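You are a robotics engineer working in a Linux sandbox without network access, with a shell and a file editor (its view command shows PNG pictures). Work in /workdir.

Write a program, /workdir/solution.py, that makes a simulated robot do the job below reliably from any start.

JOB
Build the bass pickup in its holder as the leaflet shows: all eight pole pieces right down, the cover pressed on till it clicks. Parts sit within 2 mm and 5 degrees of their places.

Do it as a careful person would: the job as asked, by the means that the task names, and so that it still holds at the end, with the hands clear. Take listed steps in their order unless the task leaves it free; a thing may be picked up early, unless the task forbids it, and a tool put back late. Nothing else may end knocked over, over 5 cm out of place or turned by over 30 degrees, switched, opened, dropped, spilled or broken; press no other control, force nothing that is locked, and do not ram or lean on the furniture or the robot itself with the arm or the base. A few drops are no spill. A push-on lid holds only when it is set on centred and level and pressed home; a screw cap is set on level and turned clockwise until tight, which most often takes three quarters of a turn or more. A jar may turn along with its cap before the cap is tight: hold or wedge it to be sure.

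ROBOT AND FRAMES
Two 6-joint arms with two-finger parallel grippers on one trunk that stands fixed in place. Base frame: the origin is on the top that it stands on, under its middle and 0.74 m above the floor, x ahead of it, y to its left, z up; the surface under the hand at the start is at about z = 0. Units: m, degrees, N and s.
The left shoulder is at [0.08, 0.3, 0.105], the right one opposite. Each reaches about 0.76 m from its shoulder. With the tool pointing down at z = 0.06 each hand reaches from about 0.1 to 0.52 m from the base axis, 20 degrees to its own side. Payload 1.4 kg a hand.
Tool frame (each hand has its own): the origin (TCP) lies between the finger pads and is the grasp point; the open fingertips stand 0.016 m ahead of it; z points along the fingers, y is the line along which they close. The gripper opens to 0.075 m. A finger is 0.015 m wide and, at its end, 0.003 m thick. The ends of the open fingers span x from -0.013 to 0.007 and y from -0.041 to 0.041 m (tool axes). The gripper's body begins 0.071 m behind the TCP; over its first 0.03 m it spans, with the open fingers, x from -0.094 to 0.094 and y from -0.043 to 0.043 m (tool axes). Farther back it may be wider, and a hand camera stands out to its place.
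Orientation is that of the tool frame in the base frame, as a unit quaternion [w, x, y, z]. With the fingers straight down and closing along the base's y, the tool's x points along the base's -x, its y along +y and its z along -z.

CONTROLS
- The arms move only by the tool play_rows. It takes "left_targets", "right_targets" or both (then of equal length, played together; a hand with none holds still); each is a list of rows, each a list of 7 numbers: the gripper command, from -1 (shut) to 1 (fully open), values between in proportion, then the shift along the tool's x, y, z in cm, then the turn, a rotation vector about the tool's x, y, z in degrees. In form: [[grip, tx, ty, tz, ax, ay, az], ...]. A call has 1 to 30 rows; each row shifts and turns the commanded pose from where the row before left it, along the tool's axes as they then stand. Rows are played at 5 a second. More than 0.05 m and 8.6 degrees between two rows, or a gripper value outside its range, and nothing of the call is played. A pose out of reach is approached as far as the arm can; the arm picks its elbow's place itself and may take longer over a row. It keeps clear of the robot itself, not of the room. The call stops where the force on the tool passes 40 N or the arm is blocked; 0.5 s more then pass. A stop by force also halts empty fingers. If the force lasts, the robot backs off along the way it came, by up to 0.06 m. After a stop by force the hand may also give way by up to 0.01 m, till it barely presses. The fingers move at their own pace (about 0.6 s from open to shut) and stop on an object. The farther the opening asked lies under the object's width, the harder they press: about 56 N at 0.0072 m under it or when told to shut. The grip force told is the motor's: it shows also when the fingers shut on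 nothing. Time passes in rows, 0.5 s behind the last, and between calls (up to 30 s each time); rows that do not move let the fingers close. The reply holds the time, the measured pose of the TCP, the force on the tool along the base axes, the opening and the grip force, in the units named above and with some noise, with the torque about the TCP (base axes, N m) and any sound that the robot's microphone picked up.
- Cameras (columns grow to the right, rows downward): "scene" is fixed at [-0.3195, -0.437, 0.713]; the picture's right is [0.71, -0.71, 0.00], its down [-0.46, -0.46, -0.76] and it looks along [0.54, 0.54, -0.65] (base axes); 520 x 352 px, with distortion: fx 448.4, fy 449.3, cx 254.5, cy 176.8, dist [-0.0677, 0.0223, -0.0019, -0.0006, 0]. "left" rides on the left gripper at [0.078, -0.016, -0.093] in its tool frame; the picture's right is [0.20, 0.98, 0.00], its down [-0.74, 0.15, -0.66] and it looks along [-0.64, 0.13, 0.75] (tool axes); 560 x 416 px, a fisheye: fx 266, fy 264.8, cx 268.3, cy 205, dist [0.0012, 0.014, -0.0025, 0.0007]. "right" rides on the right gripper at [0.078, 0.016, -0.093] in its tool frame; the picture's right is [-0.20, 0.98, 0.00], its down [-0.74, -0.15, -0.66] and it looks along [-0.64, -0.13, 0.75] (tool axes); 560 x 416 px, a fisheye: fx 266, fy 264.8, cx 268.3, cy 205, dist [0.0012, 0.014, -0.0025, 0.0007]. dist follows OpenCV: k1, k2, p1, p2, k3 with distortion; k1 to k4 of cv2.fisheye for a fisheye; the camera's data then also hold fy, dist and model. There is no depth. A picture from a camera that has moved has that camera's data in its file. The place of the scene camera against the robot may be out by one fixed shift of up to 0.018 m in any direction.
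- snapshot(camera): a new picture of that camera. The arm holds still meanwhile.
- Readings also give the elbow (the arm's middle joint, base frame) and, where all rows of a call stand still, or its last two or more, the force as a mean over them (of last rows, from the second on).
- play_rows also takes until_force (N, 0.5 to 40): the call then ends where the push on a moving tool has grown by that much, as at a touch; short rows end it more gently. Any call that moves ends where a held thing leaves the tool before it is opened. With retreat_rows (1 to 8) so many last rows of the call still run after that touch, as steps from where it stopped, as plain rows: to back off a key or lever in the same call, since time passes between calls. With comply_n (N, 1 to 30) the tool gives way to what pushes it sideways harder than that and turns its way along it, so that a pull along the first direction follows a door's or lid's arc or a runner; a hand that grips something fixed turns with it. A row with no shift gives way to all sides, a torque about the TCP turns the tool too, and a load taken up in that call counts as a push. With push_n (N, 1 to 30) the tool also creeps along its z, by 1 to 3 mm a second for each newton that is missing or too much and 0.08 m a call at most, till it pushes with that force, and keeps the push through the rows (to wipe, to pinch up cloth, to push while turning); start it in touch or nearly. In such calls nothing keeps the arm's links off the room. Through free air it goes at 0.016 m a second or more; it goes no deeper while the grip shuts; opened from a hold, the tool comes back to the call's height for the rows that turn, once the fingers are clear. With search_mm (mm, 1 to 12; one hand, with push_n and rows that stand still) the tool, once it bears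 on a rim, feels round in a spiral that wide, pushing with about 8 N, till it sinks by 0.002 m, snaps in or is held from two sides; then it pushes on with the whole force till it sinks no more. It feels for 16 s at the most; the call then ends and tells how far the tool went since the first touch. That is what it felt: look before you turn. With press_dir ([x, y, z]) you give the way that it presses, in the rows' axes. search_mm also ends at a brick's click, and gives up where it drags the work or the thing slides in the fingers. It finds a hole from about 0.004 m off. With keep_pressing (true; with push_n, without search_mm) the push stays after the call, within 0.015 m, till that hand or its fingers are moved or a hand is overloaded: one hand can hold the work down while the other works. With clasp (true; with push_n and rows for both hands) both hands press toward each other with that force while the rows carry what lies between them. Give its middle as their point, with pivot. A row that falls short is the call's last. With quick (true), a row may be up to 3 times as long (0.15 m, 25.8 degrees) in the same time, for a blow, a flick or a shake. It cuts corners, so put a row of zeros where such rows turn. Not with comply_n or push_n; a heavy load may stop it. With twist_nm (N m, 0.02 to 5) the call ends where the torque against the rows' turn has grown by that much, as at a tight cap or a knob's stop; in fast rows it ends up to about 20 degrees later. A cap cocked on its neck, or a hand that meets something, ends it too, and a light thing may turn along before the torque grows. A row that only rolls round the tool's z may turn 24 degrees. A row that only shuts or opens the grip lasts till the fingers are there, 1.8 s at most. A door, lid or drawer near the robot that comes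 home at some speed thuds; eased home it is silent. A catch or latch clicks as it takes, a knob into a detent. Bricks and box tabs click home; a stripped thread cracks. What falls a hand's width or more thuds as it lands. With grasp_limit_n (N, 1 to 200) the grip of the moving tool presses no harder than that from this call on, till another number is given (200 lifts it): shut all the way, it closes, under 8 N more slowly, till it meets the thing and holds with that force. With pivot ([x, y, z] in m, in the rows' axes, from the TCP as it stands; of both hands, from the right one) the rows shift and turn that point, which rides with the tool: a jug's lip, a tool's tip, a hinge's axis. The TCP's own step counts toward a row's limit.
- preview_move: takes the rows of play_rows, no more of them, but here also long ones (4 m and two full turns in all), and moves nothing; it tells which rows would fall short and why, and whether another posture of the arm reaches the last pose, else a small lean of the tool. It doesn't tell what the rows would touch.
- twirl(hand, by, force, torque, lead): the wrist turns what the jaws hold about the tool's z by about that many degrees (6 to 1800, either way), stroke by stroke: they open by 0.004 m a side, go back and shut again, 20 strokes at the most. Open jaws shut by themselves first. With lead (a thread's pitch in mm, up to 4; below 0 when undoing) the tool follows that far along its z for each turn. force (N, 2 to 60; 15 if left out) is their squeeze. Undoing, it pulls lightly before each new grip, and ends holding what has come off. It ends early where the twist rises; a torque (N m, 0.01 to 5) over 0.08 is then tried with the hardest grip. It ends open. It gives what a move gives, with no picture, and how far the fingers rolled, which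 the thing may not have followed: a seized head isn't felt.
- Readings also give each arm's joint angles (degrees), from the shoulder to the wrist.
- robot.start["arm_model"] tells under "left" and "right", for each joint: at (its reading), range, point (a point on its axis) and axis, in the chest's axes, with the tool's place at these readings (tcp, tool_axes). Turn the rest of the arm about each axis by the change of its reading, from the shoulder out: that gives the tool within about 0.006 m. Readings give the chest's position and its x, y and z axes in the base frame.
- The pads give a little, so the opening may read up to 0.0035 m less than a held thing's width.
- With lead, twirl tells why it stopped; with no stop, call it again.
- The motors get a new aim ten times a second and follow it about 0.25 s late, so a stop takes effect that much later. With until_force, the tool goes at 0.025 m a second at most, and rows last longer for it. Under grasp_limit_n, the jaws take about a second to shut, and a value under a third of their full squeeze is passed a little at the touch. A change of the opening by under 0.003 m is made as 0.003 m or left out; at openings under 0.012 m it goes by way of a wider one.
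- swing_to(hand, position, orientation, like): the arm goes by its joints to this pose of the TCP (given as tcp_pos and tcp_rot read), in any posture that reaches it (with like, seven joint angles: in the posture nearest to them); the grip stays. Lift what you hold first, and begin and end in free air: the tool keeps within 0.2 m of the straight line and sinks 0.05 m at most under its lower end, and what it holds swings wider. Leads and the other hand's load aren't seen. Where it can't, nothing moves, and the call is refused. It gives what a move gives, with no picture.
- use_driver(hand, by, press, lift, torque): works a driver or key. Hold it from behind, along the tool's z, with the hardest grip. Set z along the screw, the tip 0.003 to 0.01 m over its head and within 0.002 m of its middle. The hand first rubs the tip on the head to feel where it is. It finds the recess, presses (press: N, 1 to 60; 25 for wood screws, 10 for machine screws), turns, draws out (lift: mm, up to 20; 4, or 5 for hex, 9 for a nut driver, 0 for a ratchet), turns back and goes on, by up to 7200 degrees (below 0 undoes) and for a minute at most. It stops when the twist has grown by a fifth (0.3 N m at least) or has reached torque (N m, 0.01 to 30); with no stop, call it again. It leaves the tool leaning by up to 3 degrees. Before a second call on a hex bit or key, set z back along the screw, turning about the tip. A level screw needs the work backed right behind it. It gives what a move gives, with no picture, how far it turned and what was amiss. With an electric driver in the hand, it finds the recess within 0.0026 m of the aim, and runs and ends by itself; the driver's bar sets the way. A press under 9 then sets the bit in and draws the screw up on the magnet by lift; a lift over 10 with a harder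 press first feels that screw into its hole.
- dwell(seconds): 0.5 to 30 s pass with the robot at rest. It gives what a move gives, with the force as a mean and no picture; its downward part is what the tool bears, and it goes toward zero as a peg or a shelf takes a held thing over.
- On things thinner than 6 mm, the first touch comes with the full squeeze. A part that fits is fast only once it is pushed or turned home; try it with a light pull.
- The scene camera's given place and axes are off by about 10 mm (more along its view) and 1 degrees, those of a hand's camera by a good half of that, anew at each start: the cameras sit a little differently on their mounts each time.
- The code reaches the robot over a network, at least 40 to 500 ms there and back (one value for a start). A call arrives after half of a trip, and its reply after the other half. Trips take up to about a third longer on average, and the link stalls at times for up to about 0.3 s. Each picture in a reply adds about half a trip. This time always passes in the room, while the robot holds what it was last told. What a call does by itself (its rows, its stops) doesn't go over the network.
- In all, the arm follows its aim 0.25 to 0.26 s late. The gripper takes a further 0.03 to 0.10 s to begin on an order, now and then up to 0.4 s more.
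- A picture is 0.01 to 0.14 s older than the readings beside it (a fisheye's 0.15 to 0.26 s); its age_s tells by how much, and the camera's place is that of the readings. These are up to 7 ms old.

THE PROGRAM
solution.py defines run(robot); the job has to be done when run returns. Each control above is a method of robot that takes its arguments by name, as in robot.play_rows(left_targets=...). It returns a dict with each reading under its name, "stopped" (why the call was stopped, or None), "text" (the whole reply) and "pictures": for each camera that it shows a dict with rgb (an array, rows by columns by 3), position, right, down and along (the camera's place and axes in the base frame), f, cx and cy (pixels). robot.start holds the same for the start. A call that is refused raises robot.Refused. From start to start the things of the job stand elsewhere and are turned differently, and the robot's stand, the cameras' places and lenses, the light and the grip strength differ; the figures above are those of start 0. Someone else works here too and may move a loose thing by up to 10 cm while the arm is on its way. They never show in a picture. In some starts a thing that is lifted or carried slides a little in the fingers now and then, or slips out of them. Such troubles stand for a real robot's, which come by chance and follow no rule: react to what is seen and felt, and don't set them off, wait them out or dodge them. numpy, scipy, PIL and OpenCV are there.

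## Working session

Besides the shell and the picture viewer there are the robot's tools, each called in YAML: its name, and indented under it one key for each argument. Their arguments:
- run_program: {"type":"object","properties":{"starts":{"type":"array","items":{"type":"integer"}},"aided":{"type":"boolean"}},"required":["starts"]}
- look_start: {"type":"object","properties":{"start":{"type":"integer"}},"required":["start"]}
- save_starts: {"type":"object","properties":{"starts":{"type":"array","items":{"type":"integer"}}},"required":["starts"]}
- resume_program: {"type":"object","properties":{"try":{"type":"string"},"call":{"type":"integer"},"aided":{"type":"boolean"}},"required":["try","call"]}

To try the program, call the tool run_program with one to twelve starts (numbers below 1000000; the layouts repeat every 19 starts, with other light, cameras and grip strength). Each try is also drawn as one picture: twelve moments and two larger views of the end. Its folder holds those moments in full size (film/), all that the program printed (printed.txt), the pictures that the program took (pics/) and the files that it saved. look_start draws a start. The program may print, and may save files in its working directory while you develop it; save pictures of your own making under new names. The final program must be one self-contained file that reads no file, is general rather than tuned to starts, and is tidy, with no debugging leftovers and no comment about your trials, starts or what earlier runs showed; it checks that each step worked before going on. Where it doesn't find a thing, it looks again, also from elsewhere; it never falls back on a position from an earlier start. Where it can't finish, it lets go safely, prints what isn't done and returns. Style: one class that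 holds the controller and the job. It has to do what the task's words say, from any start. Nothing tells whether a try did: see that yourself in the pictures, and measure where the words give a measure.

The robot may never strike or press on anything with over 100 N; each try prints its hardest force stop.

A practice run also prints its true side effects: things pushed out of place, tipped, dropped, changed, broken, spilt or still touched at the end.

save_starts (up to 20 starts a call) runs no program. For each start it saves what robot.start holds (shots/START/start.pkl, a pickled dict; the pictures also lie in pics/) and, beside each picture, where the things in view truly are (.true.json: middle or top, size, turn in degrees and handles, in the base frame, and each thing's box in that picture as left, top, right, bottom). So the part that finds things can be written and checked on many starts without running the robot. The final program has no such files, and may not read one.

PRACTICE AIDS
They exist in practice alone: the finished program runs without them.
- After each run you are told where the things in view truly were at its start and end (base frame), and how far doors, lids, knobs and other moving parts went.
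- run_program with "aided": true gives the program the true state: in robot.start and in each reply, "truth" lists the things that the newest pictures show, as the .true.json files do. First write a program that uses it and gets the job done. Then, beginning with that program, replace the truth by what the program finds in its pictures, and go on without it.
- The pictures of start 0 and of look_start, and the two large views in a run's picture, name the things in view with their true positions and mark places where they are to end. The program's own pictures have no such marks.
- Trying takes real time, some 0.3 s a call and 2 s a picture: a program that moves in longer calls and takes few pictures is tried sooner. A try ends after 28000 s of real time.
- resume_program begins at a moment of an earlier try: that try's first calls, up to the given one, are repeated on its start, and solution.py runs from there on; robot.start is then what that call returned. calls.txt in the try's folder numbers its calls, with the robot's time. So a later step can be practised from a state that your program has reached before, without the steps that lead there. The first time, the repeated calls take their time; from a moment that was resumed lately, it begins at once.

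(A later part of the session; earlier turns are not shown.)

```bash
cd /workdir; cat src/b_see.py
```

```text
class PickupBuilder:
    """The controller and the job."""

    def __init__(self, robot):
        self.robot = robot
        self.state, self.cov = np.zeros(0), np.zeros((0, 0))
        self.things, self.paper_border, self.leaflet, self.heard = [], np.zeros((0, 2)), None, ""
        self.last_place, self.rest = np.array([0.3, 0, 0]), None
        self.arms = [self.new_arm("left", 1), self.new_arm("right", -1)]
        self.read(robot.start)
        for arm in self.arms:
            as_read = forward(arm.base, arm.joints)
            arm.mount = inverse(as_read) @ camera_pose(robot.start["pictures"][arm.name])
            # In its starting posture a hand's place is read about right, though its turn is not.
            self.state[arm.slots] = ARM_MEAN
            self.fuse(lambda state: self.tool(arm, state), arm.slots,
                      Record(pose=as_read, information=np.diag(spread(1.5, 1e3) ** -2), pull=np.zeros(6)))

    def new_arm(self, name, side):
        return Record(name=name, side=side, base=np.array([0.06, 0.3 * side, 0.105]), slots=self.new_slots(ARM_SPREAD),
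                      joints=None, command=None, aim=None, flank=np.zeros(6), friction=FRICTION.copy(), grip=1.0,
                      held=None, mount_known=False, parked=True)

    # ------------------------------------------------------------ the filter

    def new_slots(self, deviations):
        old = len(self.state)
        self.state = np.r_[self.state, np.zeros(len(deviations))]
        self.cov = np.pad(self.cov, (0, len(deviations)))
        self.cov[old:, old:] = np.diag(deviations ** 2)
        return np.arange(old, len(self.state))

    def set_pose(self, thing, pose, deviations, arm=None):
        """Starts a thing's estimate afresh, in the table's frame or in an arm's tool frame."""
        thing.origin, thing.arm = pose, arm
        self.state[thing.slots] = self.cov[thing.slots, :] = self.cov[:, thing.slots] = 0
        self.cov[thing.slots, thing.slots] = deviations ** 2

    def add_thing(self, name, pose):
        thing = Record(name=name, kind=KINDS[name], slots=self.new_slots(np.zeros(6)), seat=None, sightings=0, bad_grips=[])
        self.set_pose(thing, pose, spread((40, 40, 0.15), (0.15, 0.15, 0.01 if name == "pole" else 20)))
        self.things.append(thing)
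        return thing

    def rebase(self, thing, arm, spin=0.0):
        """Carries a thing's estimate over into an arm's tool frame or (None) back into the table's."""
        def model(state):
            pose = self.own_pose(thing, state) @ level(0, 0, 0, spin)
            return inverse(self.tool(arm, state)) @ pose if arm else self.tool(thing.arm, state) @ pose
        slots = np.r_[(arm or thing.arm).slots, thing.slots]
        pose, slope = self.linearise(model, slots, self.state)
        self.cov[thing.slots, :] = slope @ self.cov[slots, :]
        self.cov[:, thing.slots] = self.cov[:, slots] @ slope.T
        self.state[thing.slots] = 0
        (arm or thing.arm).held = thing if arm else None
        thing.origin, thing.arm = pose, arm

    def pin(self, thing, pose, deviations, parent=None):
        """Tells the filter that a thing has this pose in its frame, or on a parent thing."""
        def model(state):
            return (inverse(self.own_pose(parent, state)) if parent else np.eye(4)) @ self.own_pose(thing, state)
        self.fuse(model, np.r_[parent.slots, thing.slots] if parent else thing.slots,
                  Record(pose=pose, information=np.diag(deviations ** -2), pull=np.zeros(6)))

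    def loosen(self, thing, deviations):
        """Allows for a thing having shifted."""
        self.cov[thing.slots, thing.slots] += deviations ** 2

    def named(self, name):
        return [thing for thing in self.things if thing.name == name]

    def note_joints(self, arm, joints):
        """Takes over new joint readings; an error learnt at one place fades as the joint moves on."""
        flank = arm.flank if arm.command is None else np.tanh((arm.command - joints) / (0.25 * DEG))
        if arm.joints is not None:
            keep = np.exp(-abs(joints - arm.joints) / (12 * DEG) - 0.1 * abs(flank - arm.flank) - 0.005)
            slots = arm.slots[DRIFT]
            self.state[slots] *= keep
            self.cov[slots, :] *= keep[:, None]
            self.cov[:, slots] *= keep
            self.cov[slots, slots] += (1 - keep ** 2) * DRIFT_SIZE ** 2
        arm.joints, arm.flank, arm.load = joints, flank, gravity_load(arm.base, joints)

    def read(self, reply):
        for arm in self.arms:
            a = np.array(reply[arm.name + "_joint angles"])
            joints = np.array([-arm.side * a[0], a[1], a[3] - 90, a[4] - 90, arm.side * (a[5] - 90), arm.side * a[6]]) * DEG
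            # The tool's place is told more finely than the angles are.
            motion = jacobian(arm.base, joints)[:3]
            miss = reply[arm.name + "_tcp_pos"] - forward(arm.base, joints)[:3, 3]
            self.note_joints(arm, joints + motion.T @ np.linalg.solve(motion @ motion.T + 0.027 * np.eye(3), miss))
            arm.opening = reply[arm.name + "_gripper_width"]
            arm.force = np.array(reply[arm.name + "_contact_force"])

    def joint_error(self, arm, state, flank, load):
        """True joint angles less their readings."""
        own = state[arm.slots]
        return own[OFFSET] + own[DRIFT] - own[PLAY] * flank + own[SAG] * load

    def foot(self, arm, state):
        """How the whole arm stands against the table."""
        return frame(arm.base) @ from_twist(state[arm.slots[FOOT]]) @ frame(-arm.base)

    def tool(self, arm, state=None):
        """Where the tool truly is."""
        state = self.state if state is None else state
        joints = arm.joints + self.joint_error(arm, state, arm.flank, arm.load)
        return self.foot(arm, state) @ forward(arm.base, joints) @ from_twist(state[arm.slots[PALM]])

    def mount(self, arm, state=None):
        return arm.mount @ from_twist((self.state if state is None else state)[arm.slots[MOUNT]])

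    def camera(self, arm):
        return self.tool(arm) @ self.mount(arm)

    def own_pose(self, thing, state=None):
        """A thing's pose on the table or, if it is held, in the tool frame."""
        return thing.origin @ from_twist((self.state if state is None else state)[thing.slots])

    def pose(self, thing):
        return self.tool(thing.arm) @ self.own_pose(thing) if thing.arm else self.own_pose(thing)

    def view_model(self, arm, thing):
        """The pose of a thing (None: of the tool) in an arm's camera as a function of the state."""
        def model(state):
            pose = inverse(self.mount(arm, state))
            if thing and not thing.arm:
                pose = pose @ inverse(self.tool(arm, state))
            return pose @ self.own_pose(thing, state) if thing else pose
        slots = arm.slots if thing and not thing.arm else arm.slots[MOUNT]
        return model, np.r_[slots, thing.slots] if thing else slots

    @staticmethod
    def linearise(model, slots, state):
        pose = model(state)
        back, columns = inverse(pose), []
        for slot in slots:
            nudged = state.copy()
            nudged[slot] += 1e-6
            change = back @ model(nudged)
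            columns.append((*change[:3, 3], change[2, 1], change[0, 2], change[1, 0]))
        return pose, np.array(columns).T * 1e6

    def expect(self, arm, thing):
        """Expected pose in the camera, and its covariance."""
        model, slots = self.view_model(arm, thing)
        pose, slope = self.linearise(model, slots, self.state)
        return pose, slope @ self.cov[np.ix_(slots, slots)] @ slope.T + np.diag(spread(0.15, 0.15) ** 2)

    def fuse(self, model, slots, fit):
        """Iterated Kalman update with a fitted pose."""
        soften = np.linalg.inv(np.eye(6) + fit.information * spread(0.1, 0.12) ** 2)
        information, start = soften @ fit.information, self.state
        for _ in range(3):
            pose, slope = self.linearise(model, slots, self.state)
            miss = to_twist(inverse(pose) @ fit.pose)
            cross = self.cov[:, slots] @ slope.T
            gain = cross @ np.linalg.inv(np.eye(6) + information @ slope @ cross[slots])
            self.state = start + gain @ (information @ (miss + slope @ (self.state - start)[slots]) + soften @ fit.pull)
            if np.linalg.norm(miss[:3]) < 3 * MM and np.linalg.norm(miss[3:]) < 1.5 * DEG:
                break
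        self.cov -= gain @ information @ cross.T
        self.cov = (self.cov + self.cov.T) / 2

    # ------------------------------------------------------------ seeing

    def look(self, arm):
        """Takes a picture and brings all estimates up to date; returns the things seen."""
        return self.study(arm, self.robot.snapshot(camera=arm.name)["pictures"][arm.name])

    def study(self, arm, picture):
        self.note_joints(arm, backward(arm.base, camera_pose(picture) @ inverse(arm.mount)))
        rgb = np.asarray(picture["rgb"], np.float32)
        shot = Record(arm=arm, lens=picture, rgb=rgb, light=136 * (rgb / 200) ** 2.2, fits={}, absent=set())
        if arm.opening > 0.018 and not arm.held:
            self.see_fingers(shot)
        shot.clear = self.clear_pixels(shot)
        shot.tint = self.tint(shot)
        self.track_all(shot)
        self.note_leaflet(shot)
        for name, sort in KINDS.items():
            known = self.named(name)
            if len(known) < sort.count or name == "pole" or any(self.is_overdue(shot, thing) for thing in known):
                for fit in self.detect(shot, name):
                    self.take_in(shot, name, fit)
        lost = [thing for thing in self.things if id(thing) in shot.absent and thing.name != "holder" and self.is_overdue(shot, thing)]
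        dbg('study', self, shot, lost)
        for thing in lost:
            self.lose(thing)
        return shot

    def see_fingers(self, shot):
        """The fingers' outline tells where the camera sits on the hand."""
        arm, edges = shot.arm, finger_edges(shot.arm.opening)
        pose, prior = self.expect(arm, None)
        if not arm.mount_known:
            image = cv2.GaussianBlur(np.log(shot.light @ -DARK.astype(np.float32) + 3), (0, 0), 2.5)
            slopes = np.dstack([cv2.Sobel(image, -1, 1, 0), cv2.Sobel(image, -1, 0, 1)])
            shifts = np.mgrid[-10:11, -8:9, -10:11].reshape(3, -1).T * 1.5 * MM
            pixels = project(shot.lens, moved(pose, edges[:, POINT] + shifts[:, None]))
            merit = (pick_pixels(slopes, pixels) * edge_pixels(shot.lens, pose, edges)[2]).sum(2).clip(-1, 1).sum(1)
            pose, prior = pose @ frame(shifts[merit.argmax()]), np.diag(spread(2, 0.6) ** 2)
        fit = fit_edges(shot, pose, edges, prior)
        dbg('fingers', self, shot, fit)
        if fit.match > 0.6:
            self.fuse(*self.view_model(arm, None), fit)
            arm.mount_known = True

    def clear_pixels(self, shot):
        """Pixels that neither the lens's rim nor the hand covers."""
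        lens, arm = shot.lens, shot.arm
        clear = np.zeros(shot.rgb.shape[:2], np.uint8)
        cv2.circle(clear, (round(lens["cx"]), round(lens["cy"])), round(1.08 * lens["f"]), 1, -1)
        hulls = [np.array([(x, y, z) for x in (-94, 12) for y in (-50, 50) for z in (-59, -100)])]
        gap = arm.held.kind.size[1] + 0.0005 if arm.held else arm.opening / 2
        for mirror in (1, -1):
            for part in ([*FINGER_OUTER[:2], *FINGER_INNER[:3], (7.2, 0, -11.5)],
                         [*FINGER_OUTER[1:], *FINGER_INNER[2:], (7.2, 0, -11.5), (8, 28, -60), (8, 0, -60), (-75, 3, -60)]):
                hulls.append((np.array(part) + (0, gap / MM, 0)) * (1, mirror, 1))
        for hull in hulls:
            points = np.linspace(hull[:, None], hull[None], 6).reshape(-1, 3) * MM
            pixels = project(lens, moved(inverse(self.mount(arm)), points))
            cv2.fillConvexPoly(clear, cv2.convexHull(pixels.round().astype(np.int32)), 0)
        return cv2.erode(clear, np.ones((5, 5), np.uint8), borderValue=0)

    def top_view(self, shot, image, z, cell, half):
        """An image as seen from above on the plane at height z: grid points, values, and which are in view."""
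        camera = self.camera(shot.arm)
        middle = camera[:2, 3] + camera[:2, 2] * 0.5 * half
        steps = np.arange(-half, half, cell)
        points = np.dstack([*np.meshgrid(middle[0] + steps, middle[1] + steps, indexing="ij"), np.full((len(steps),) * 2, z)])
        pixels = project(shot.lens, moved(inverse(camera), points))
        return points, pick_pixels(image, pixels), pick_pixels(shot.clear, pixels, cv2.INTER_NEAREST) > 0

    def tint(self, shot):
        """Log colours against the table's, which is the common cool colour below the hand."""
        logs = np.log(cv2.GaussianBlur(shot.rgb, (0, 0), 0.7) + 8)
        _, values, seen = self.top_view(shot, logs, 0, 0.004, 0.25)
        values = values[seen]
        warmth = values[:, 0] - values[:, 2]
        return logs - np.median(values[warmth < np.percentile(warmth, 5) + 0.15], axis=0)

    def visible_edges(self, shot, name, pose, thing=None):
        """The samples of a model that the camera can see, and their share of all that face it."""
        eye, sort = inverse(pose)[:3, 3], KINDS[name]
        edges = np.vstack([sort.edges, *[post_edges(eye, *post) for post in sort.posts]])
        facing = np.sign(((eye - edges[:, POINT]) * edges[:, OUTWARD]).sum(1))
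        keep = (edges[:, SIDE] == 0) | (edges[:, SIDE] == facing)
        for bounds in sort.boxes:
            keep &= ~hidden(edges[:, POINT], eye, bounds)
        edges = edges[keep]
        points = moved(pose, edges[:, POINT])
        keep = pick_pixels(shot.clear, project(shot.lens, points)[None], cv2.INTER_NEAREST)[0] > 0
        if keep.any():
            camera = self.camera(shot.arm)
            for other in self.things:
                if other is not thing and (thing or other.name != name):
                    to_other = inverse(self.pose(other)) @ camera
                    a, b, height = other.kind.size
                    for bounds in [np.array([(-a, -b, 0), (a, b, height)]), *other.kind.boxes]:
                        keep &= ~hidden(moved(to_other, points), to_other[:3, 3], bounds)
        return edges[keep], keep.mean()

    def in_view(self, shot, thing):
        """Share of a thing's edges that the picture should show."""
        if thing.arm not in (None, shot.arm):
            return 0
        pose = inverse(self.camera(shot.arm)) @ self.pose(thing)
        if np.linalg.norm(pose[:3, 3]) > (POLE_RANGE if thing.name == "pole" else 0.38):
            return 0
        return self.visible_edges(shot, thing.name, pose, thing)[1]

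    def is_overdue(self, shot, thing):
        """A loose thing that should show plainly, but was not seen."""
        return (id(thing) not in shot.fits and not thing.arm and thing.seat is None
                and self.in_view(shot, thing) > 0.75)

    def track_all(self, shot):
        for thing in sorted(self.things, key=lambda thing: -thing.kind.size[0]):
            if id(thing) not in shot.fits and self.in_view(shot, thing) > (0.1 if thing.arm else 0.2):
                self.track(shot, thing)

    def track(self, shot, thing):
        pose, prior = self.expect(shot.arm, thing)
        if np.trace(prior[:3, :3]) > ((3 if thing.name == "pole" else 8) * MM) ** 2:
            return
        edges = self.visible_edges(shot, thing.name, pose, thing)[0]
        fit = fit_edges(shot, pose, edges, 2 * prior)
        miss = to_twist(inverse(pose) @ fit.pose)
        fit.surprise = miss @ np.linalg.solve(prior, miss)
        dbg('track', self, shot, thing, fit)
        slid = thing.name != "pole" and not thing.seat and not thing.arm and ends_found(fit, thing.kind.size[0]).min() < 0
        if fit.match > 0.5 and not slid:
            if fit.surprise > 16:
                self.loosen(thing, spread((10, 10, 0), (0, 0, 5)) if not thing.arm else spread(3, 3))
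            self.accept(shot, thing, fit)
        elif fit.match < 0.3:
            shot.absent.add(id(thing))

    def accept(self, shot, thing, fit):
        self.fuse(*self.view_model(shot.arm, thing), fit)
        shot.fits[id(thing)] = fit
        thing.sightings += 1

    def detect(self, shot, name):
        """Searches the whole picture for things of a kind; yields their fits."""
        if name == "pole":
            yield from self.detect_poles(shot)
            return
        sort, cell = KINDS[name], 0.0025
        for rest in sort.rests:
            points, tint, seen = self.top_view(shot, shot.tint, rest + sort.size[2], cell, 0.28)
            image = ((2 * colour_map(tint, sort.colour) - 1) * seen).astype(np.float32)
            yaws = np.arange(0, 180, 7.5) * DEG
            answers = np.array([cv2.filter2D(image, -1, footprint_kernel(name, yaw, cell), borderType=cv2.BORDER_CONSTANT)
                                for yaw in yaws])
            best = answers.max(0)
            for _ in range(sort.count + 2):
                i, j = np.unravel_index(best.argmax(), best.shape)
                if best[i, j] < 0.9:
                    break
                guess = level(*points[i, j, :2], rest, yaws[answers[:, i, j].argmax()])
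                score = best[i, j]  #D
                best[np.linalg.norm(points - points[i, j], axis=2) < 0.02 + sort.size[1]] = 0
                fit = self.verify(shot, name, guess)
                dbg('detect', self, shot, name, guess, score, fit)
                if fit and fit.match > 0.7 and ends_found(fit, sort.size[0]).sum() >= (1 if sort.colour == "wood" else 2):
                    fit.rest = rest
                    yield fit

    def detect_poles(self, shot):
        """A standing pole's top is redder than the table, and bluer than the block."""
        cell, guesses, camera = 0.00125, [], self.camera(shot.arm)
        points, tint, seen = self.top_view(shot, shot.tint, 0.021, cell, 0.22)
        contrast = disc_contrast(1.5 * tint[..., 0] - 0.5 * tint[..., 2], cell)[0]
        on_table = disc_contrast(tint[..., 0] - tint[..., 2], cell)[1] < 0.3
        peaks = (contrast == cv2.dilate(contrast, np.ones((11, 11)))) & (contrast > 0.1) & on_table & seen
        guesses += [frame((x, y, 0)) for x, y, _ in points[peaks][np.argsort(-contrast[peaks])][:20]]
        for block in self.named("block"):
            if id(block) in shot.fits:
                points, tint, seen = self.top_view(shot, shot.tint, 0.025, cell, 0.22)
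                contrast = disc_contrast(tint[..., 2], cell)[0] * seen
                for hole in moved(self.pose(block), BLOCK_HOLES):
                    near = np.linalg.norm(points[..., :2] - hole[:2], axis=2) < 0.003
                    if near.any() and contrast[near].max() > 0.15:
                        guesses.append(frame(hole))
        for guess in guesses:
            if np.linalg.norm(guess[:3, 3] - camera[:3, 3]) < POLE_RANGE and self.on_work_area(guess[:3, 3]):
                fit = self.verify(shot, "pole", guess)
                dbg('detect', self, shot, "pole", guess, 0, fit)
                if fit and fit.match > 0.6:
                    fit.rest = guess[2, 3]
                    yield fit

    def on_work_area(self, point):
        return (0.02 < point[0] < 0.56 and abs(point[1]) < 0.56 and np.hypot(*point[:2]) > 0.055
                and all(np.linalg.norm(point[:2] - arm.base[:2]) > 0.05 for arm in self.arms))

    def note_leaflet(self, shot):
        """Collects the places where the table ends against pale paper."""
        points, tint, seen = self.top_view(shot, shot.tint, 0, 0.004, 0.3)
        warmth = tint[..., 0] - tint[..., 2]
        table, paper = seen & (warmth < 0.22), seen & (warmth > 0.22) & (warmth < 0.8) & (tint.mean(-1) > -0.1)
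        border = table[:-3] & table[1:-2] & paper[2:-1] & paper[3:]
        border &= np.linalg.norm(points[2:-1] - self.camera(shot.arm)[:3, 3], axis=2) < 0.36
        self.paper_border = np.vstack([self.paper_border, points[2:-1][border][:, :2] - (0.002, 0)])

    def find_leaflet(self):
        """The leaflet's foot is the longest straight border: its middle, facing away, and half its length."""
        border, best = self.paper_border[self.paper_border[:, 0] > 0.3], (0,)
        for yaw in np.arange(-30, 30.1, 1) * DEG:
            depth, along = (border @ turn(2, yaw)[:2, :2]).T
            for distance in np.arange(0.33, 0.62, 0.002):
                bins = np.unique(np.round(along[abs(depth - distance) < 0.003] / 0.006)) * 0.006
                if len(bins) > best[0]:
                    best = len(bins), yaw, distance, bins
        if best[0] < 20:
            return None
        _, yaw, distance, bins = best
        starts = np.arange(bins[0] - LEAFLET_LENGTH, bins[-1], 0.005)
        counts = np.array([np.sum((bins > start) & (bins < start + LEAFLET_LENGTH)) for start in starts])
        first, last = starts[counts >= counts.max() - 2][[0, -1]]
        return level(0, 0, 0, yaw) @ frame((distance, (first + last + LEAFLET_LENGTH) / 2, 0)), (last - first + LEAFLET_LENGTH) / 2

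    def verify(self, shot, name, guess):
        """Fits a model near a guessed pose; None if that place is taken or mostly out of view."""
        for thing in self.things:
            inside = abs(moved(inverse(self.pose(thing)), guess[:3, 3])[:2]) < thing.kind.size[:2] + 0.003
            in_block = thing.name == "block" and name == "pole" and guess[2, 3] > 0.002
            if inside.all() and not thing.arm and not in_block and (id(thing) in shot.fits or thing.seat is not None):
                return None
        doubt = spread((4, 4, 3), (2, 2, 5)) if not shot.fits else spread((4, 4, 1), (0.5, 0.5, 5))
        if name == "pole":
            doubt = np.minimum(doubt, spread((1, 1, 3), (2, 2, 0.1)))
        best = None
        for shift in (0,) if name == "pole" else (0, 0.007, -0.007, 0.014, -0.014):
            pose = inverse(self.camera(shot.arm)) @ guess @ frame((shift, 0, 0))
            for scale in (1, 0.5):
                edges, share = self.visible_edges(shot, name, pose)
                if share < 0.6:
                    return best
                fit = fit_edges(shot, pose, edges, np.diag(doubt * scale) ** 2)
                pose = fit.pose
            if not best or fit.match > best.match:
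                best = fit
            if best.match > 0.93 or best.match < 0.3:
                break
        return best

    def take_in(self, shot, name, fit):
        """Ties a find to the known thing that it agrees with, or else enters it as new."""
        unseen = [thing for thing in self.things
                  if thing.name == name and id(thing) not in shot.fits and not thing.arm and thing.seat is None]
        for thing in unseen:
            pose, prior = self.expect(shot.arm, thing)
            if pose[:3, 0] @ fit.pose[:3, 0] < 0:
                flip = np.array([-1, -1, 1, -1, -1, 1])
                fit.pose = fit.pose @ level(0, 0, 0, np.pi)
                fit.information, fit.pull = fit.information * np.outer(flip, flip), fit.pull * flip
            miss = to_twist(inverse(pose) @ fit.pose)
            if name == "holder" or miss @ np.linalg.solve(prior + np.diag(spread(1.5, 1.5) ** 2), miss) < 16:
                break
        else:
            pose = self.camera(shot.arm) @ fit.pose
            if name != "pole" and len(self.named(name)) >= KINDS[name].count:
                if not unseen:
                    return
                gone = min(unseen, key=lambda thing: np.linalg.norm(self.pose(thing)[:3, 3] - pose[:3, 3]))
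                self.things = [thing for thing in self.things if thing is not gone]
            thing = self.add_thing(name, level(*pose[:2, 3], fit.rest, 0 if name == "pole" else yaw_of(pose)))
        self.accept(shot, thing, fit)
        self.track_all(shot)
```

```bash
cd /workdir; cat src/c_move.py
```

```text
    # ------------------------------------------------------------ moving

    def readings_for(self, arm, pose):
        """The joint readings at which the tool truly has this pose; None if it is out of reach."""
        palm = from_twist(self.state[arm.slots[PALM]])
        joints = backward(arm.base, inverse(self.foot(arm, self.state)) @ pose @ inverse(palm))
        return None if joints is None else joints - self.joint_error(arm, self.state, np.zeros(6), arm.load)

    def tool_at(self, arm, joints):
        """Where the tool would truly be at other readings."""
        joints = joints + self.joint_error(arm, self.state, arm.flank, arm.load)
        return self.foot(arm, self.state) @ forward(arm.base, joints) @ from_twist(self.state[arm.slots[PALM]])

    def swing(self, arm, joints):
        """Sets the commanded pose outright; the rows are reckoned from it."""
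        pose = forward(arm.base, joints)
        position, rotation = pose[:3, 3].round(4), Rotation.from_matrix(pose[:3, :3]).as_quat().round(4)
        reply = self.robot.swing_to(hand=arm.name, position=position.tolist(), orientation=np.roll(rotation, 1).tolist())
        arm.command, arm.aim = joints.copy(), frame(position, Rotation.from_quat(rotation).as_matrix())
        self.read(reply)

    def play(self, arm, commands, rest=0, **options):
        """Leads the joints' commands through the given ones, then rests for some rows."""
        rows = []
        for command in commands:
            whole = to_twist(inverse(arm.aim) @ forward(arm.base, command))
            count = 1 + int(max(np.linalg.norm(whole[:3]) / 0.04, np.linalg.norm(whole[3:]) / (7.5 * DEG),
                                abs(command - arm.command).max() / (9 * DEG)))
            for joints in np.linspace(arm.command, command, count + 1)[1:]:
                # The robot takes two decimals of a row; what is cut off goes into the next one.
                rows.append((to_twist(inverse(arm.aim) @ forward(arm.base, joints)) / ROW_UNITS).round(2))
                arm.aim = arm.aim @ from_twist(rows[-1] * ROW_UNITS)
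            arm.command = command.copy()
        rows = [[float(arm.grip), *row.tolist()] for row in rows + [np.zeros(6)] * rest]
        for first in range(0, len(rows), 30):
            reply = self.robot.play_rows(**{arm.name + "_targets": rows[first:first + 30]}, **options)
            self.read(reply)
            self.heard += reply["text"]
            dbg('played', self, arm, reply)
            cut_short = reply["stopped"] or "short" in reply["text"]
            if cut_short:
                self.swing(arm, arm.joints)
            if arm.held and not self.has_hold(arm, arm.held):
                self.lose(arm.held)
                raise InterruptedError("a part slipped out of the fingers")
            if cut_short:
                raise InterruptedError("a move was cut short")

    def has_hold(self, arm, thing):
        return -0.004 < arm.opening - 2 * thing.kind.size[1] < 0.002

    @staticmethod
    def trail(arm, direction, joints=None):
        """How far the commands have to lead joints that move in these directions; the shoulder's friction grows with its load."""
        load = arm.load if joints is None else gravity_load(arm.base, joints)
        return np.where(direction < 0, -arm.friction[1], arm.friction[0]) * np.where(SHOULDER, 0.45 + 0.15 * abs(load), 1)

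    @staticmethod
    def holding(arm):
        """Commands that keep the joints where they are."""
        return arm.joints + np.where(arm.flank < 0, -HOLD, HOLD)

    def land(self, arm, commands, target, direction):
        """Plays commands, lets the joints come to rest, takes the strain off and learns how far they trailed."""
        flank = np.where(commands[-1] < target, -1, 1)
        self.play(arm, [*commands, commands[-1], commands[-1], target + HOLD * flank])
        lag = ((target - arm.joints) * direction).clip(-0.3 * DEG, 0.3 * DEG)
        arm.friction += 0.35 * lag * np.array([direction > 0, direction < 0])
        arm.friction = arm.friction.clip(0.6 * FRICTION, 1.5 * FRICTION)

    def glide(self, arm, path):
        """Follows a path of joint readings and slows down at its end."""
        path = np.array([arm.joints, *path])
        way = np.r_[0, np.cumsum(abs(np.diff(path, axis=0)).max(1) + 1e-9)]
        slow = way[-1] - np.array([4.5, 2.2, 0.9, 0.3, 0]) * DEG
        marks = np.r_[way[1:][way[1:] < slow[0] - DEG], slow[slow > 0]]
        path = np.array([np.interp(np.r_[0, marks], way, angles) for angles in path.T]).T
        lead, commands = arm.command - arm.joints, []
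        for last, joints in zip(path, path[1:]):
            lead = np.where(abs(joints - last) > 0.02 * DEG, self.trail(arm, joints - last, joints), lead)
            if not commands:
                commands.append(last + 0.8 * lead)
            commands.append(joints + lead)
        ending = path[-1] - path[-5:][0]
        self.land(arm, commands, path[-1], np.sign(lead) * (ending * np.sign(lead) > 0.8 * DEG))

    def go_to(self, arm, joints):
        """A short, nearly straight move."""
        count = 1 + int(np.linalg.norm(forward(arm.base, joints)[:3, 3] - forward(arm.base, arm.joints)[:3, 3]) / 0.012)
        self.glide(arm, np.linspace(arm.joints, joints, count + 1)[1:])

    def set_grip(self, arm, opening, **options):
        arm.grip = np.clip(2 * opening / FULL_OPENING - 1, -1, 1)
        self.play(arm, [], 1, **options)

    def lifted(self, arm, joints, height):
        """The posture with the tool at least that high; the hand leans outward where it has to."""
        pose = forward(arm.base, joints)
        if pose[2, 3] >= height:
            return joints
        for lean in np.arange(0, 40, 2) * DEG:
            tip = turn(2, joints[0]) @ turn(1, -lean) @ turn(2, -joints[0])
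            higher = backward(arm.base, frame((*pose[:2, 3], height), tip @ pose[:3, :3]))
            if joint_margin(higher) > min(3.5 * DEG, joint_margin(joints) - DEG):
                return higher
        return joints

    def above(self, arm, pose, height):
        return self.lifted(arm, self.readings_for(arm, pose), pose[2, 3] + height)

    def upright_path(self, arm, joints, height):
        """From a posture straight up to a height."""
        start = forward(arm.base, joints)[2, 3]
        return [self.lifted(arm, joints, z) for z in np.linspace(start, max(start, height), 2 + int(max(0, height - start) / 0.02))]

    def level_path(self, arm, stations):
        path = []
        for a, b in zip(stations, stations[1:]):
            count = 1 + int(max(abs(b - a).max() / (7 * DEG), abs(b - a)[:3].max() / (5 * DEG)))
            path += [self.lifted(arm, joints, TRAVEL_HEIGHT) for joints in np.linspace(a, b, count + 1)[1:]]
        return path

    def travel(self, arm, goal):
        """Takes an arm to the readings goal, after the other one has made way."""
        other = self.arms[arm.side > 0]
        if not other.parked:
            self.park(other)
        arm.parked = False
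        self.cross(arm, goal)

    def cross(self, arm, goal):
        """Up, across and down, drawing the arm in where the way is not clear."""
        up, down = self.upright_path(arm, arm.joints, TRAVEL_HEIGHT), self.upright_path(arm, goal, TRAVEL_HEIGHT)[::-1]
        points, best = self.arm_points(arm, arm.opening, arm.held), (-np.inf,)
        for radius in (None, 0.32, 0.24):
            stations = [up[-1], down[0]]
            if radius:
                drawn_in = backward(arm.base, hand_pose(arm.base + (radius, 0, 0), 0, 10 * DEG))
                stations[1:1] = [np.r_[joints[0], drawn_in[1:5], joints[5]] for joints in stations]
            path = self.level_path(arm, stations)
            room = min([self.room(moved(self.tool_at(arm, joints), points), [arm.held]) for joints in path[:-1]], default=1)
            if room > best[0]:
                best = room, path
            if room > 0.012:
                break
        dbg('cross', self, arm, best[0], radius)
        self.glide(arm, up[1:] + best[1] + down[1:])

    def park(self, arm):
        self.cross(arm, backward(arm.base, hand_pose((0.24, 0.41 * arm.side, 0.125), 30 * DEG * arm.side)))
        arm.parked = True

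    def arm_points(self, arm, opening, held=None):
        points = hand_points(opening)
        return np.vstack([points, moved(self.own_pose(held), body_points(held.name))]) if held else points

    def room(self, points, spared=()):
        """Least distance of some points from the mast, the leaflet and the things."""
        gaps = [(np.hypot(points[:, 0], points[:, 1]) - np.interp(points[:, 2], *MAST)).min() - 0.006]
        if self.rest is not None:
            gaps.append(box_distance(moved(inverse(self.rest), points), np.array([REST_SIZE * (-1, -1, 0), REST_SIZE])))
        if self.leaflet:
            pose, half = self.leaflet
            sheet = np.array([(0, -half, 0), (0.2, half, LEAFLET_HEIGHT / np.cos(LEAFLET_LEAN))])
            gaps.append(box_distance(moved(inverse(pose @ frame(axes=turn(1, LEAFLET_LEAN))), points), sheet) - 0.005)
        low = points[points[:, 2] < 0.075]
        for thing in self.things if len(low) else ():
            if not thing.arm and not any(thing is other for other in spared):
                local = moved(inverse(self.own_pose(thing)), low)
                a, b, height = thing.kind.size
                if thing.name == "pole":
                    local = np.c_[np.hypot(local[:, 0], local[:, 1]), np.zeros(len(low)), local[:, 2]]
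                gaps += [box_distance(local, bounds) for bounds in [np.array([(-a, -b, 0), (a, b, height)]), *thing.kind.boxes]]
        return min(gaps)

    # ------------------------------------------------------------ fine moves
    # A joint jumps as it breaks loose, so small corrections are made with a run-up, by the few
    # joints that serve best.  The last millimetres downward are left to the shoulder alone.

    def over(self, arm, goal, gap):
        """Readings from which the shoulder, going down by gap, brings the tool to goal."""
        joints = self.readings_for(arm, goal)
        if joint_margin(joints) < DEG:
            raise InterruptedError("a place is out of reach")
        return joints - SHOULDER * gap / np.linalg.norm(goal[:2, 3] - arm.base[:2] - 0.02 * turn(2, joints[0])[:2, 0])

    def height_over(self, arm, goal, point):
        return moved(self.tool(arm), point)[2] - moved(goal, point)[2]

    def on_arrival(self, arm, goal, point):
        """Readings at which the shoulder has brought a point of the tool to its height, and the miss there."""
        joints = arm.joints.copy()
        for _ in range(3):
            pose = self.tool_at(arm, joints)
            miss = np.r_[moved(goal, point) - moved(pose, point), to_twist(goal @ inverse(pose))[3:]]
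            motion = jacobian(arm.base, joints)
            motion[:3] += np.cross(motion[3:].T, pose[:3, :3] @ point).T
            joints[1] += miss[2] / motion[2, 1]
        return joints, miss, motion

    def settle(self, arm, goal, point, tolerance, gap):
        """Lines the tool up at least gap over goal, till point and turn miss by about tolerance; gives the first miss."""
        misses = []
        for attempt in range(7):
            if self.height_over(arm, goal, point) < gap:
                self.rise(arm, gap + 0.003 - self.height_over(arm, goal, point))
            _, miss, motion = self.on_arrival(arm, goal, point)
            dbg('settle', self, arm, attempt, miss, self.height_over(arm, goal, point))
            miss, motion = miss / tolerance, motion / tolerance[:, None]
            misses.append(np.linalg.norm(miss))
            if misses[-1] < 1 + 0.1 * attempt or attempt == 6:
                return misses[0]
            options = []
            free = [0, 2, 3, 4, 5] if arm.flank[2] > 0 or misses[-1] > 6 else [0, 3, 4, 5]
            for chosen in (list(some) for count in range(1, 6) for some in combinations(free, count)):
                step = np.zeros(6)
                step[chosen + [1]] = np.linalg.lstsq(motion[:, chosen + [1]], miss, rcond=None)[0]
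                step[1] = 0
                scatter = np.sum((motion[[0, 1, 3, 4, 5]][:, chosen] * SCATTER[chosen]) ** 2)
                left = miss - motion @ step
                options.append((np.sum(np.delete(left - motion[:, 1] * left[2] / motion[2, 1], 2) ** 2) + scatter, step))
            self.nudge(arm, min(options, key=lambda option: option[0])[1])

    def nudge(self, arm, step):
        """Turns some joints by a small step, arriving on the flank that they are on."""
        moving, target, hold, flank = step != 0, arm.joints + step, self.holding(arm), np.where(arm.flank < 0, -1, 1)
        back, start = moving & (step * flank < 0.7 * RUN_UP), target - RUN_UP * flank
        commands = [np.where(back, start + self.trail(arm, -flank), hold)] * 2 if back.any() else []
        commands += [np.where(moving, np.where(back, start, arm.joints) + 0.5 * self.trail(arm, flank), hold),
                     np.where(moving, target + self.trail(arm, flank), hold)]
        self.land(arm, commands, target, flank * moving)
        dbg('nudge', self, arm, step, target, flank)

    def shoulder_path(self, arm, angle):
        """Commands that take the shoulder alone to an angle."""
        lead = self.trail(arm, SHOULDER * (angle - arm.joints[1]))[1]
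        count = 2 + int(abs(angle - arm.joints[1]) / ((0.7 if lead > 0 else 1.3) * DEG))
        return [np.where(SHOULDER, command, self.holding(arm)) for command in np.linspace(arm.joints[1] + 0.8 * lead, angle + lead, count)]

    def turn_shoulder(self, arm, angle):
        target = np.where(SHOULDER, angle, arm.joints)
        self.land(arm, self.shoulder_path(arm, angle), target, np.sign(target - arm.joints))

    def lower(self, arm, goal, point):
        """Goes down to goal by the shoulder; tells whether it got there."""
        for beyond in (0, 0.0015, 0.003):
            self.turn_shoulder(arm, self.on_arrival(arm, raised(goal, -beyond), point)[0][1])
            if self.height_over(arm, goal, point) < 0.0018:
                return True
        return False

    def touch(self, arm, goal, point):
        """Goes down by the shoulder till the tool bears lightly at goal."""
        self.play(arm, self.shoulder_path(arm, self.on_arrival(arm, raised(goal, -0.003), point)[0][1]), 1)

    def rise(self, arm, height):
        self.turn_shoulder(arm, arm.joints[1] + height / jacobian(arm.base, arm.joints)[2, 1])

    def press(self, arm, point, force, travel=0.0):
        """Pushes straight down through a point of the tool, by leading each joint as far as its load asks."""
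        motion = jacobian(arm.base, arm.joints)
        motion[:3] += np.cross(motion[3:].T, forward(arm.base, arm.joints)[:3, :3] @ point).T
        descent = np.linalg.solve(motion, (0, 0, -1.0, 0, 0, 0))
        start = arm.joints + 0.8 * self.trail(arm, descent) * abs(np.tanh(descent / 0.5))
        end = start + descent * travel - motion[2] * force / STIFFNESS
        self.play(arm, np.linspace(start, end, 2 + int(force / 4 + travel / 0.004)), 2)

    def ease(self, arm):
        """Takes the push off."""
        self.play(arm, np.linspace(arm.command, self.holding(arm), 3)[1:])
```

```bash
cd /workdir; cat src/d_job.py; cat dev/hooks.py; cat dev/build.py
```

```text
    # ------------------------------------------------------------ choosing a grip

    def strain(self, arm, pose):
        """How awkward a tool pose is for an arm's joints; infinite where it cannot work."""
        joints = self.readings_for(arm, pose)
        margin = joint_margin(joints)
        if margin > 0:
            margin = min(margin, joint_margin(self.readings_for(arm, raised(pose, 0.008))))
        if margin < 2.5 * DEG:
            return np.inf
        return (4 * DEG / margin) ** 2 + 0.4 * joints[5] ** 2 + joints[4] ** 2 + joints[1] ** 2

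    def best_turn(self, arm, name, place, grip, opening, spared, shunned=()):
        """Cost and turn of the best of the ways in which the hand can hold a part at a place."""
        points, best = hand_points(opening), (np.inf, 0)
        poses = {spin: place @ level(0, 0, 0, spin) @ grip for spin in HANDLING[name].turns}
        for cost, spin in sorted((self.strain(arm, pose), spin) for spin, pose in poses.items()):
            if cost >= best[0]:
                break
            hand = moved(poses[spin], points)
            room = self.room(hand, spared)
            if room > 0.001 and hand[:, 2].min() > 0:
                cost += sum(3 for pose in shunned if np.linalg.norm(to_twist(inverse(pose) @ poses[spin]) / spread(30, 20)) < 1)
                best = min(best, (cost + 0.004 / room, spin))
        return best

    def plan(self, thing, seats, pose=None):
        """The hand, lean, turn and seat with which a part, standing at pose, is best seated; None if there is no way."""
        pose = self.pose(thing) if pose is None else pose
        width, best = 2 * thing.kind.size[1], Record(cost=np.inf)
        for lean in LEANS:
            grip = grip_pose(max(HANDLING[thing.name].grip_line, 0.0005 - pose[2, 3]), lean)
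            for arm in self.arms:
                cost = ((lean - 5 * DEG) / (12 * DEG)) ** 2 + 0.3 * arm.parked
                if cost < best.cost:
                    taking, spin = self.best_turn(arm, thing.name, pose, grip, width + 0.015, [thing], thing.bad_grips)
                    cost += taking
                for seat in seats:
                    if cost < best.cost:
                        if (arm.name, lean) not in seat.costs:
                            seat.costs[arm.name, lean] = self.seat_turn(arm, seat, grip)[0]
                        if cost + seat.costs[arm.name, lean] < best.cost:
                            best = Record(cost=cost + seat.costs[arm.name, lean], thing=thing, seat=seat, arm=arm, spin=spin, grip=grip, lean=lean)
        return best if best.cost < np.inf else None

    def seat_turn(self, arm, seat, grip):
        how, width = HANDLING[seat.name], 2 * KINDS[seat.name].size[1]
        spared = [seat.parent] + self.seated("coil") * (seat.name == "coil") if seat.parent else []
        pose = raised(self.seat_pose(seat), how.entry - how.depth if seat.parent else 0)
        return self.best_turn(arm, seat.name, pose, grip, width + 0.004, spared)

    def choose(self, seats):
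        """The easiest plan over all loose parts, unless one is so awkward that it should have the choice of seats."""
        for seat in seats:
            seat.costs = {}
        plans = [self.plan(thing, seats) for thing in self.named(seats[0].name) if not thing.seat]
        plans = sorted(filter(None, plans), key=lambda plan: plan.cost)
        return (plans[-1] if plans[-1].cost > 5 and not plans[-1].thing.bad_grips else plans[0]) if plans else None

    def free_spots(self, name):
        """Clear places on the table, as seats without a parent; those between the arms come first."""
        spots = [level(x, y, 0, yaw) for x in np.arange(0.16, 0.41, 0.04) for y in np.arange(-0.32, 0.33, 0.04) for yaw in (0, np.pi / 2)]
        spots.sort(key=lambda spot: np.linalg.norm(spot[:2, 3] - (0.25, 0)))
        return (self.new_seat(name, None, spot) for spot in spots if self.room(moved(spot, body_points(name))) > 0.025)

    def relay(self, seats):
        """A plan that takes a part to a place from which it can be seated, by the other hand or with another grip."""
        for thing in self.named(seats[0].name):
            if not thing.seat and thing.name != "plate":
                for spot, _ in zip(self.free_spots(thing.name), range(30)):
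                    plan = self.plan(thing, seats, spot.offset) and self.plan(thing, [spot])
                    if plan:
                        return plan
        return None

    @staticmethod
    def new_seat(name, parent, offset):
        return Record(name=name, parent=parent, offset=offset, costs={})

    def seat_pose(self, seat):
        return self.pose(seat.parent) @ seat.offset if seat.parent else seat.offset

    # ------------------------------------------------------------ taking and seating

    def lose(self, thing):
        """Forgets a thing that is not where it was thought to be."""
        self.last_place = self.pose(thing)[:3, 3]
        if thing.arm:
            thing.arm.held = None
        self.things = [other for other in self.things if other is not thing]

    def take(self, plan):
        thing, arm = plan.thing, plan.arm
        opening = 2 * thing.kind.size[1] + 0.015

        def goal():
            return self.pose(thing) @ level(0, 0, 0, plan.spin) @ plan.grip
        arm.grip, planned = 2 * opening / FULL_OPENING - 1, goal()
        thing.bad_grips.append(planned)
        self.travel(arm, self.above(arm, planned, 0.045))
        if id(thing) not in self.look(arm).fits:
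            self.lose(thing)
            raise InterruptedError(f"the {thing.name} is gone")
        self.leaflet = self.find_leaflet() or self.leaflet
        if (np.linalg.norm(goal()[:3, 3] - planned[:3, 3]) > 0.012
                or self.room(moved(goal(), hand_points(opening)), [thing]) < 0.0005):
            raise InterruptedError(f"the {thing.name} needs another grip")
        self.go_to(arm, self.over(arm, goal(), thing.kind.size[2] - HANDLING[thing.name].grip_line + HOVER))
        self.settle(arm, goal(), PINCH, spread(1.0, (1.5, 1.5, 10 if thing.name == "pole" else 2)), 0)
        if not self.lower(arm, goal(), PINCH):
            self.loosen(thing, spread((2, 2, 0), (0, 0, 2)))
            raise InterruptedError(f"the fingers did not get round the {thing.name}")
        dbg('say', 'lowered, left', self.height_over(arm, goal(), PINCH) * 1000)
        self.set_grip(arm, 0, grasp_limit_n=40)
        if not self.has_hold(arm, thing):
            self.set_grip(arm, opening)
            self.lose(thing)
            raise InterruptedError(f"the fingers missed the {thing.name}")
        if thing.name == "plate" and self.pose(thing)[2, 3] > 0.01 and self.rest is None:
            self.rest = level(*self.pose(thing)[:2, 3], 0, yaw_of(self.pose(thing)))
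        spin = plan.spin
        if thing.name == "pole":
            spin = yaw_of(inverse(self.pose(thing)) @ self.tool(arm) @ inverse(plan.grip))
        self.rebase(thing, arm, spin)
        held = self.own_pose(thing)
        dbg('say', 'in hand', to_twist(plan.grip @ held) / spread(1, 1), 'opening', arm.opening)
        aligned = frame(held[:3, 3] * (1, 0, 1), turn(1, np.arctan2(held[0, 2], held[2, 2])))
        self.loosen(thing, spread((0.3, 5, 0.3), (5, 0.5, 5)))
        self.pin(thing, aligned, spread((1e3, 0.25, 1e3), (0.3, 1e3, 0.3)))
        self.rise(arm, 0.015)

    def insert(self, thing, seat):
        arm, how = thing.arm, HANDLING[thing.name]
        spin = self.seat_turn(arm, seat, inverse(self.own_pose(thing)))[1]

        def goal():
            return raised(self.seat_pose(seat), how.entry) @ level(0, 0, 0, spin) @ inverse(self.own_pose(thing))

        def foot():
            return self.own_pose(thing)[:3, 3]

        def depth():
            return -self.height_over(arm, goal(), foot())
        self.travel(arm, self.above(arm, goal(), 0.025))
        self.loosen(thing, spread((0.5, 0.1, 0.5), (0.1, 0.5, 0.1)))
        self.look(arm)
        self.go_to(arm, self.over(arm, goal(), HOVER))
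        for attempt in range(5):
            self.settle(arm, goal(), foot(), 2.5 * how.tolerance, 0.002)
            self.look(arm)
            self.settle(arm, goal(), foot(), how.tolerance, 0.002)
            self.touch(arm, goal(), foot())
            dbg('say', 'touch: depth', depth() * 1000, 'miss', self.on_arrival(arm, goal(), foot())[1] / spread(1, 1), 'force', arm.force)
            self.press(arm, foot(), 8)
            dbg('say', 'pressed: depth', (moved(goal(), foot()) - moved(self.tool(arm), foot())) * 1000, 'force', arm.force)
            if depth() > how.caught:
                break
            self.look(arm)
            self.rise(arm, 0.004)
        else:
            raise InterruptedError(f"the {thing.name} does not go in")
        if depth() < how.depth - 0.0015:
            self.press(arm, foot(), 8, how.depth - depth())
            dbg('say', 'pressed: depth', (moved(goal(), foot()) - moved(self.tool(arm), foot())) * 1000, 'force', arm.force)
        if thing.name == "cover":
            for force in (15, 25, 32):
                self.press(arm, foot(), force)
                dbg('say', 'pressed: depth', force, (moved(goal(), foot()) - moved(self.tool(arm), foot())) * 1000, 'force', arm.force)
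                if "click" in self.heard:
                    break
        self.let_go(thing, seat, spin)
        self.look(arm)
        dbg('say', 'seated', to_twist(inverse(self.seat_pose(seat) @ level(0, 0, 0, spin)) @ self.pose(thing)) / spread(1, 1))

    def let_go(self, thing, seat, spin):
        arm = thing.arm
        self.ease(arm)
        self.rebase(thing, None)
        self.set_grip(arm, 2 * thing.kind.size[1] + 0.005)
        self.loosen(thing, spread((1, 1, 10), (2, 2, 2)))
        thing.bad_grips = []
        if seat.parent:
            thing.seat = seat
            self.pin(thing, seat.offset @ level(0, 0, 0, spin),
                     spread((0.3, 0.3, 1.0), (0.5, 0.3, 0.4 if thing.name != "pole" else 1e3)), seat.parent)
        else:
            self.pin(thing, seat.offset @ level(0, 0, 0, spin), spread((1e3, 1e3, 0.15), (0.15, 0.15, 1e3)))
        self.rise(arm, 0.022)

    def set_down(self, thing, spot=None):
        """Stands a held part on a spot, or else on the first free one that the hand can reach."""
        arm, grip, foot = thing.arm, inverse(self.own_pose(thing)), self.own_pose(thing)[:3, 3]
        spots = [spot] if spot else self.free_spots(thing.name)
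        if thing.name == "plate" and self.rest is not None:
            spots = [self.new_seat("plate", None, raised(self.rest, REST_SIZE[2]))]
        for spot in spots:
            cost, spin = self.seat_turn(arm, spot, grip)
            if cost < np.inf:
                goal = spot.offset @ level(0, 0, 0, spin) @ grip
                self.travel(arm, self.over(arm, goal, 0.01))
                self.touch(arm, goal, foot)
                self.press(arm, foot, 4)
                self.let_go(thing, spot, spin)
                self.look(arm)
                return
        raise RuntimeError(f"there is no free place for the {thing.name}")

    def fill(self, seats):
        """Puts a part on each of some seats."""
        setbacks = 0
        while seats := [seat for seat in seats if not any(thing.seat is seat for thing in self.things)]:
            try:
                for arm in self.arms:
                    if arm.held:
                        self.set_down(arm.held)
                plan = self.choose(seats) or self.relay(seats) or self.search(seats)
                dbg('say', '=== fill', plan.thing.name, plan.arm.name, 'lean', plan.lean / DEG, 'cost', plan.cost, self.pose(plan.thing)[:3, 3], self.seat_pose(plan.seat)[:3, 3])
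                self.heard = ""
                self.take(plan)
                if not plan.seat.parent:
                    self.set_down(plan.thing, plan.seat)
                    raise InterruptedError(f"a {plan.thing.name} had to be moved nearer first")
                self.insert(plan.thing, plan.seat)
                setbacks = 0
            except InterruptedError as setback:
                dbg('say', 'SETBACK', setback)
                setbacks += 1
                if setbacks > 7:
                    raise RuntimeError(str(setback)) from setback
                print(f"Going on after a setback: {setback}.")
            dbg('checkpoint', self)

    # ------------------------------------------------------------ looking around

    def view(self, arm, x, y, z, yaw, lean, opening=0.02):
        arm.grip = 2 * opening / FULL_OPENING - 1
        self.travel(arm, backward(arm.base, hand_pose((x, y * arm.side, z), yaw * DEG * arm.side, lean * DEG)))
        return self.look(arm)

    def survey(self):
        for arm in self.arms:
            self.swing(arm, backward(arm.base, hand_pose((0.33, 0.29 * arm.side, 0.12))))
        for arm in self.arms[::-1]:
            for view in SURVEY:
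                self.view(arm, *view)
        self.leaflet = self.find_leaflet()
        dbg('say', 'survey', [thing.name for thing in self.things])
        dbg('checkpoint', self)

    def search(self, seats):
        """Looks from more and more places till a part for the seats is found."""
        views = [(arm, view) for arm in self.arms for view in SURVEY + MORE_VIEWS]
        views.sort(key=lambda pair: np.linalg.norm(self.last_place[:2] - np.multiply(pair[1][:2], (1, pair[0].side))))
        for arm, view in views[:3] + sorted(views[3:], key=lambda pair: pair[0] is not views[2][0]):
            self.view(arm, *view)
            plan = self.choose(seats) or self.relay(seats)
            if plan:
                return plan
        raise RuntimeError(f"no {seats[0].name} was found within reach")

    # ------------------------------------------------------------ the job

    def seated(self, name):
        return [thing for thing in self.named(name) if thing.seat]

    def seats_on(self, parent, name, places):
        taken = [thing.seat.offset[:3, 3] for thing in self.seated(name) if thing.seat.parent is parent]  #D
        places = [place for place in places if not any(np.allclose(place, other) for other in taken)]  #D
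        return [self.new_seat(name, parent, frame(place)) for place in places]

    def build(self):
        if not self.things:
            self.survey()
        self.fill(self.seats_on(self.named("holder")[0], "plate", [(0, 0, NEST_FLOOR)]))
        plate = self.seated("plate")[0]
        self.fill(self.seats_on(plate, "coil", [(0, y, plate.kind.size[2]) for y in (-ROW, ROW)]))
        for coil in sorted(self.seated("coil"), key=lambda coil: self.pose(coil)[0, 3]):
            self.fill(self.seats_on(coil, "pole", [(x, 0, 0) for x in np.arange(-1.5, 2) * PITCH]))
        self.fill(self.seats_on(plate, "cover", [(0, 0, plate.kind.size[2])]))
        for arm in self.arms:
            if not arm.parked:
                self.park(arm)


def run(robot):
    PickupBuilder(robot).build()


# ======== development hooks
import pickle, time, traceback, os
np.set_printoptions(precision=2, suppress=True, linewidth=200)
LOG, TXT, NCALL = [], [], [0]
def say(*a):
    TXT.append('%3d ' % NCALL[0] + ' '.join(('%.3f' % x if isinstance(x, (float, np.floating)) else str(x)) for x in a))
def _played(B, arm, r):
    for l in r['text'].split('\n'):
        if not l.startswith(('left_', 'right_', 'time_s', 'chest', 'left joints allow', 'right joints allow')): say('   >>', l[:300])
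    if r['stopped']: say('   STOP', r['stopped'])
def _state(B):
    return pickle.dumps({k: v for k, v in B.__dict__.items() if k != 'robot'})
def _checkpoint(B):
    open('cp_%d.pkl' % NCALL[0], 'wb').write(_state(B)); say('CHECKPOINT')
_tr = []
def _study(B, s, lost):
    tr = LOG[-1][4].get('truth') or []
    for t in B.things:
        if t.arm or (t.seat and t is B.__dict__.get('_last')):
            P = B.pose(t); c = [u for u in tr if t.name[:4] in u['name'] and 'rest' not in u['name'] and 'block' not in u['name']]
            c = min(c, key=lambda u: np.linalg.norm(u['centre'][:2] - P[:2, 3])) if c else None
            if t.arm: B._last = t
            if c: _tr.append('[T-E %s tilt %s/%.1f]' % ((np.r_[c['centre'][:2], c['foot_top_z'][1]] - np.r_[moved(P, t.kind.size * (0, 0, .5))[:2], P[2, 3] + (0.01 if t.name == 'plate' else t.kind.size[2])]) * 1000, c['tilt'], np.arccos(min(1, P[2, 2])) / DEG))
    say('   look', s.arm.name, ' '.join(_tr), ('LOST ' + str([t.name for t in lost])) if lost else ''); _tr.clear()
    LOG.append(('state', NCALL[0], _state(B)))
DBG = dict(say=say, played=_played, checkpoint=_checkpoint, study=_study,
    track=lambda B, s, t, f: (t.arm or t.seat or f.match < 0.55 or f.surprise > 12) and _tr.append('%s%s:%.2f/%.0f' % ('*' if t.arm else '+' if t.seat else '', t.name[:3], f.match, f.surprise)),
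    settle=lambda B, a, k, m, h: say('     settle', k, m / spread(1, 1), 'h %.1f' % (h * 1000)),
    nudge=lambda B, a, step, target, flank: say('       nudge', step / DEG, 'err', (a.joints - target) * flank / DEG),
    cross=lambda B, a, room, rad: (room < 0.012 or rad) and say('   cross room', room, rad))
def dbg(tag, *a):
    if tag in DBG: DBG[tag](*a)
class Spy:
    def __init__(s, robot): s.r = robot; s.start = robot.start; s.Refused = robot.Refused; s.B = None
    def __getattr__(s, name):
        def f(**k):
            if name == 'snapshot': LOG.append(('before', NCALL[0] + 1, _state(s.B)))
            NCALL[0] += 1
            r = getattr(s.r, name)(**k)
            LOG.append(('call', NCALL[0], name, k, r)); return r
        return f
def run(robot):
    spy = Spy(robot); t0 = time.time()
    try:
        if RESUME:
            B = PickupBuilder.__new__(PickupBuilder); B.__dict__.update(pickle.load(open(RESUME, 'rb'))); B.robot = spy
            NCALL[0] = int(RESUME.split('_')[-1][:-4])
            for t in B.things: t.kind = KINDS[t.name]
            B.__dict__.setdefault('last_place', np.array([0.3, 0, 0])); B.__dict__.setdefault('rest', None)
            for t in B.things: t.__dict__.setdefault('bad_grips', [])
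            for a in B.arms:
                if a.friction.ndim == 1: a.friction = FRICTION.copy(); B.swing(a, a.joints)
        else:
            LOG.append(('start', 0, robot.start)); B = PickupBuilder(spy)
        spy.B = B
        eval(ENTRY)
    except Exception:
        say(traceback.format_exc()); print(traceback.format_exc()[-600:])
    finally:
        say('real', time.time() - t0, 'cpu', time.process_time(), 'pics', sum(l[0] == 'before' for l in LOG))
        open('log.txt', 'w').write('\n'.join(TXT) + '\n'); pickle.dump(LOG, open('log.pkl', 'wb'))
import sys,re
parts=[open(f'/workdir/src/{f}.py').read() for f in ('a_head','b_see','c_move','d_job')]
s=''.join(parts)
if sys.argv[1]=='final':
    s='\n'.join(l for l in s.split('\n') if not l.strip().startswith('dbg(') and not l.endswith('#D'))
else:
    resume=sys.argv[2] if len(sys.argv)>2 and sys.argv[2]!='-' else None
    if resume: resume='/workdir/runs/'+resume
    extra=open(sys.argv[3]).read() if len(sys.argv)>3 else ''
    s+=open('/workdir/dev/hooks.py').read()+f'RESUME={resume!r}\nENTRY={"experiment(B)" if extra else "B.build()"!r}\n'+extra
compile(s,'solution','exec');open('/workdir/solution.py','w').write(s);print('built',len(s.split('\n')),'lines')
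```

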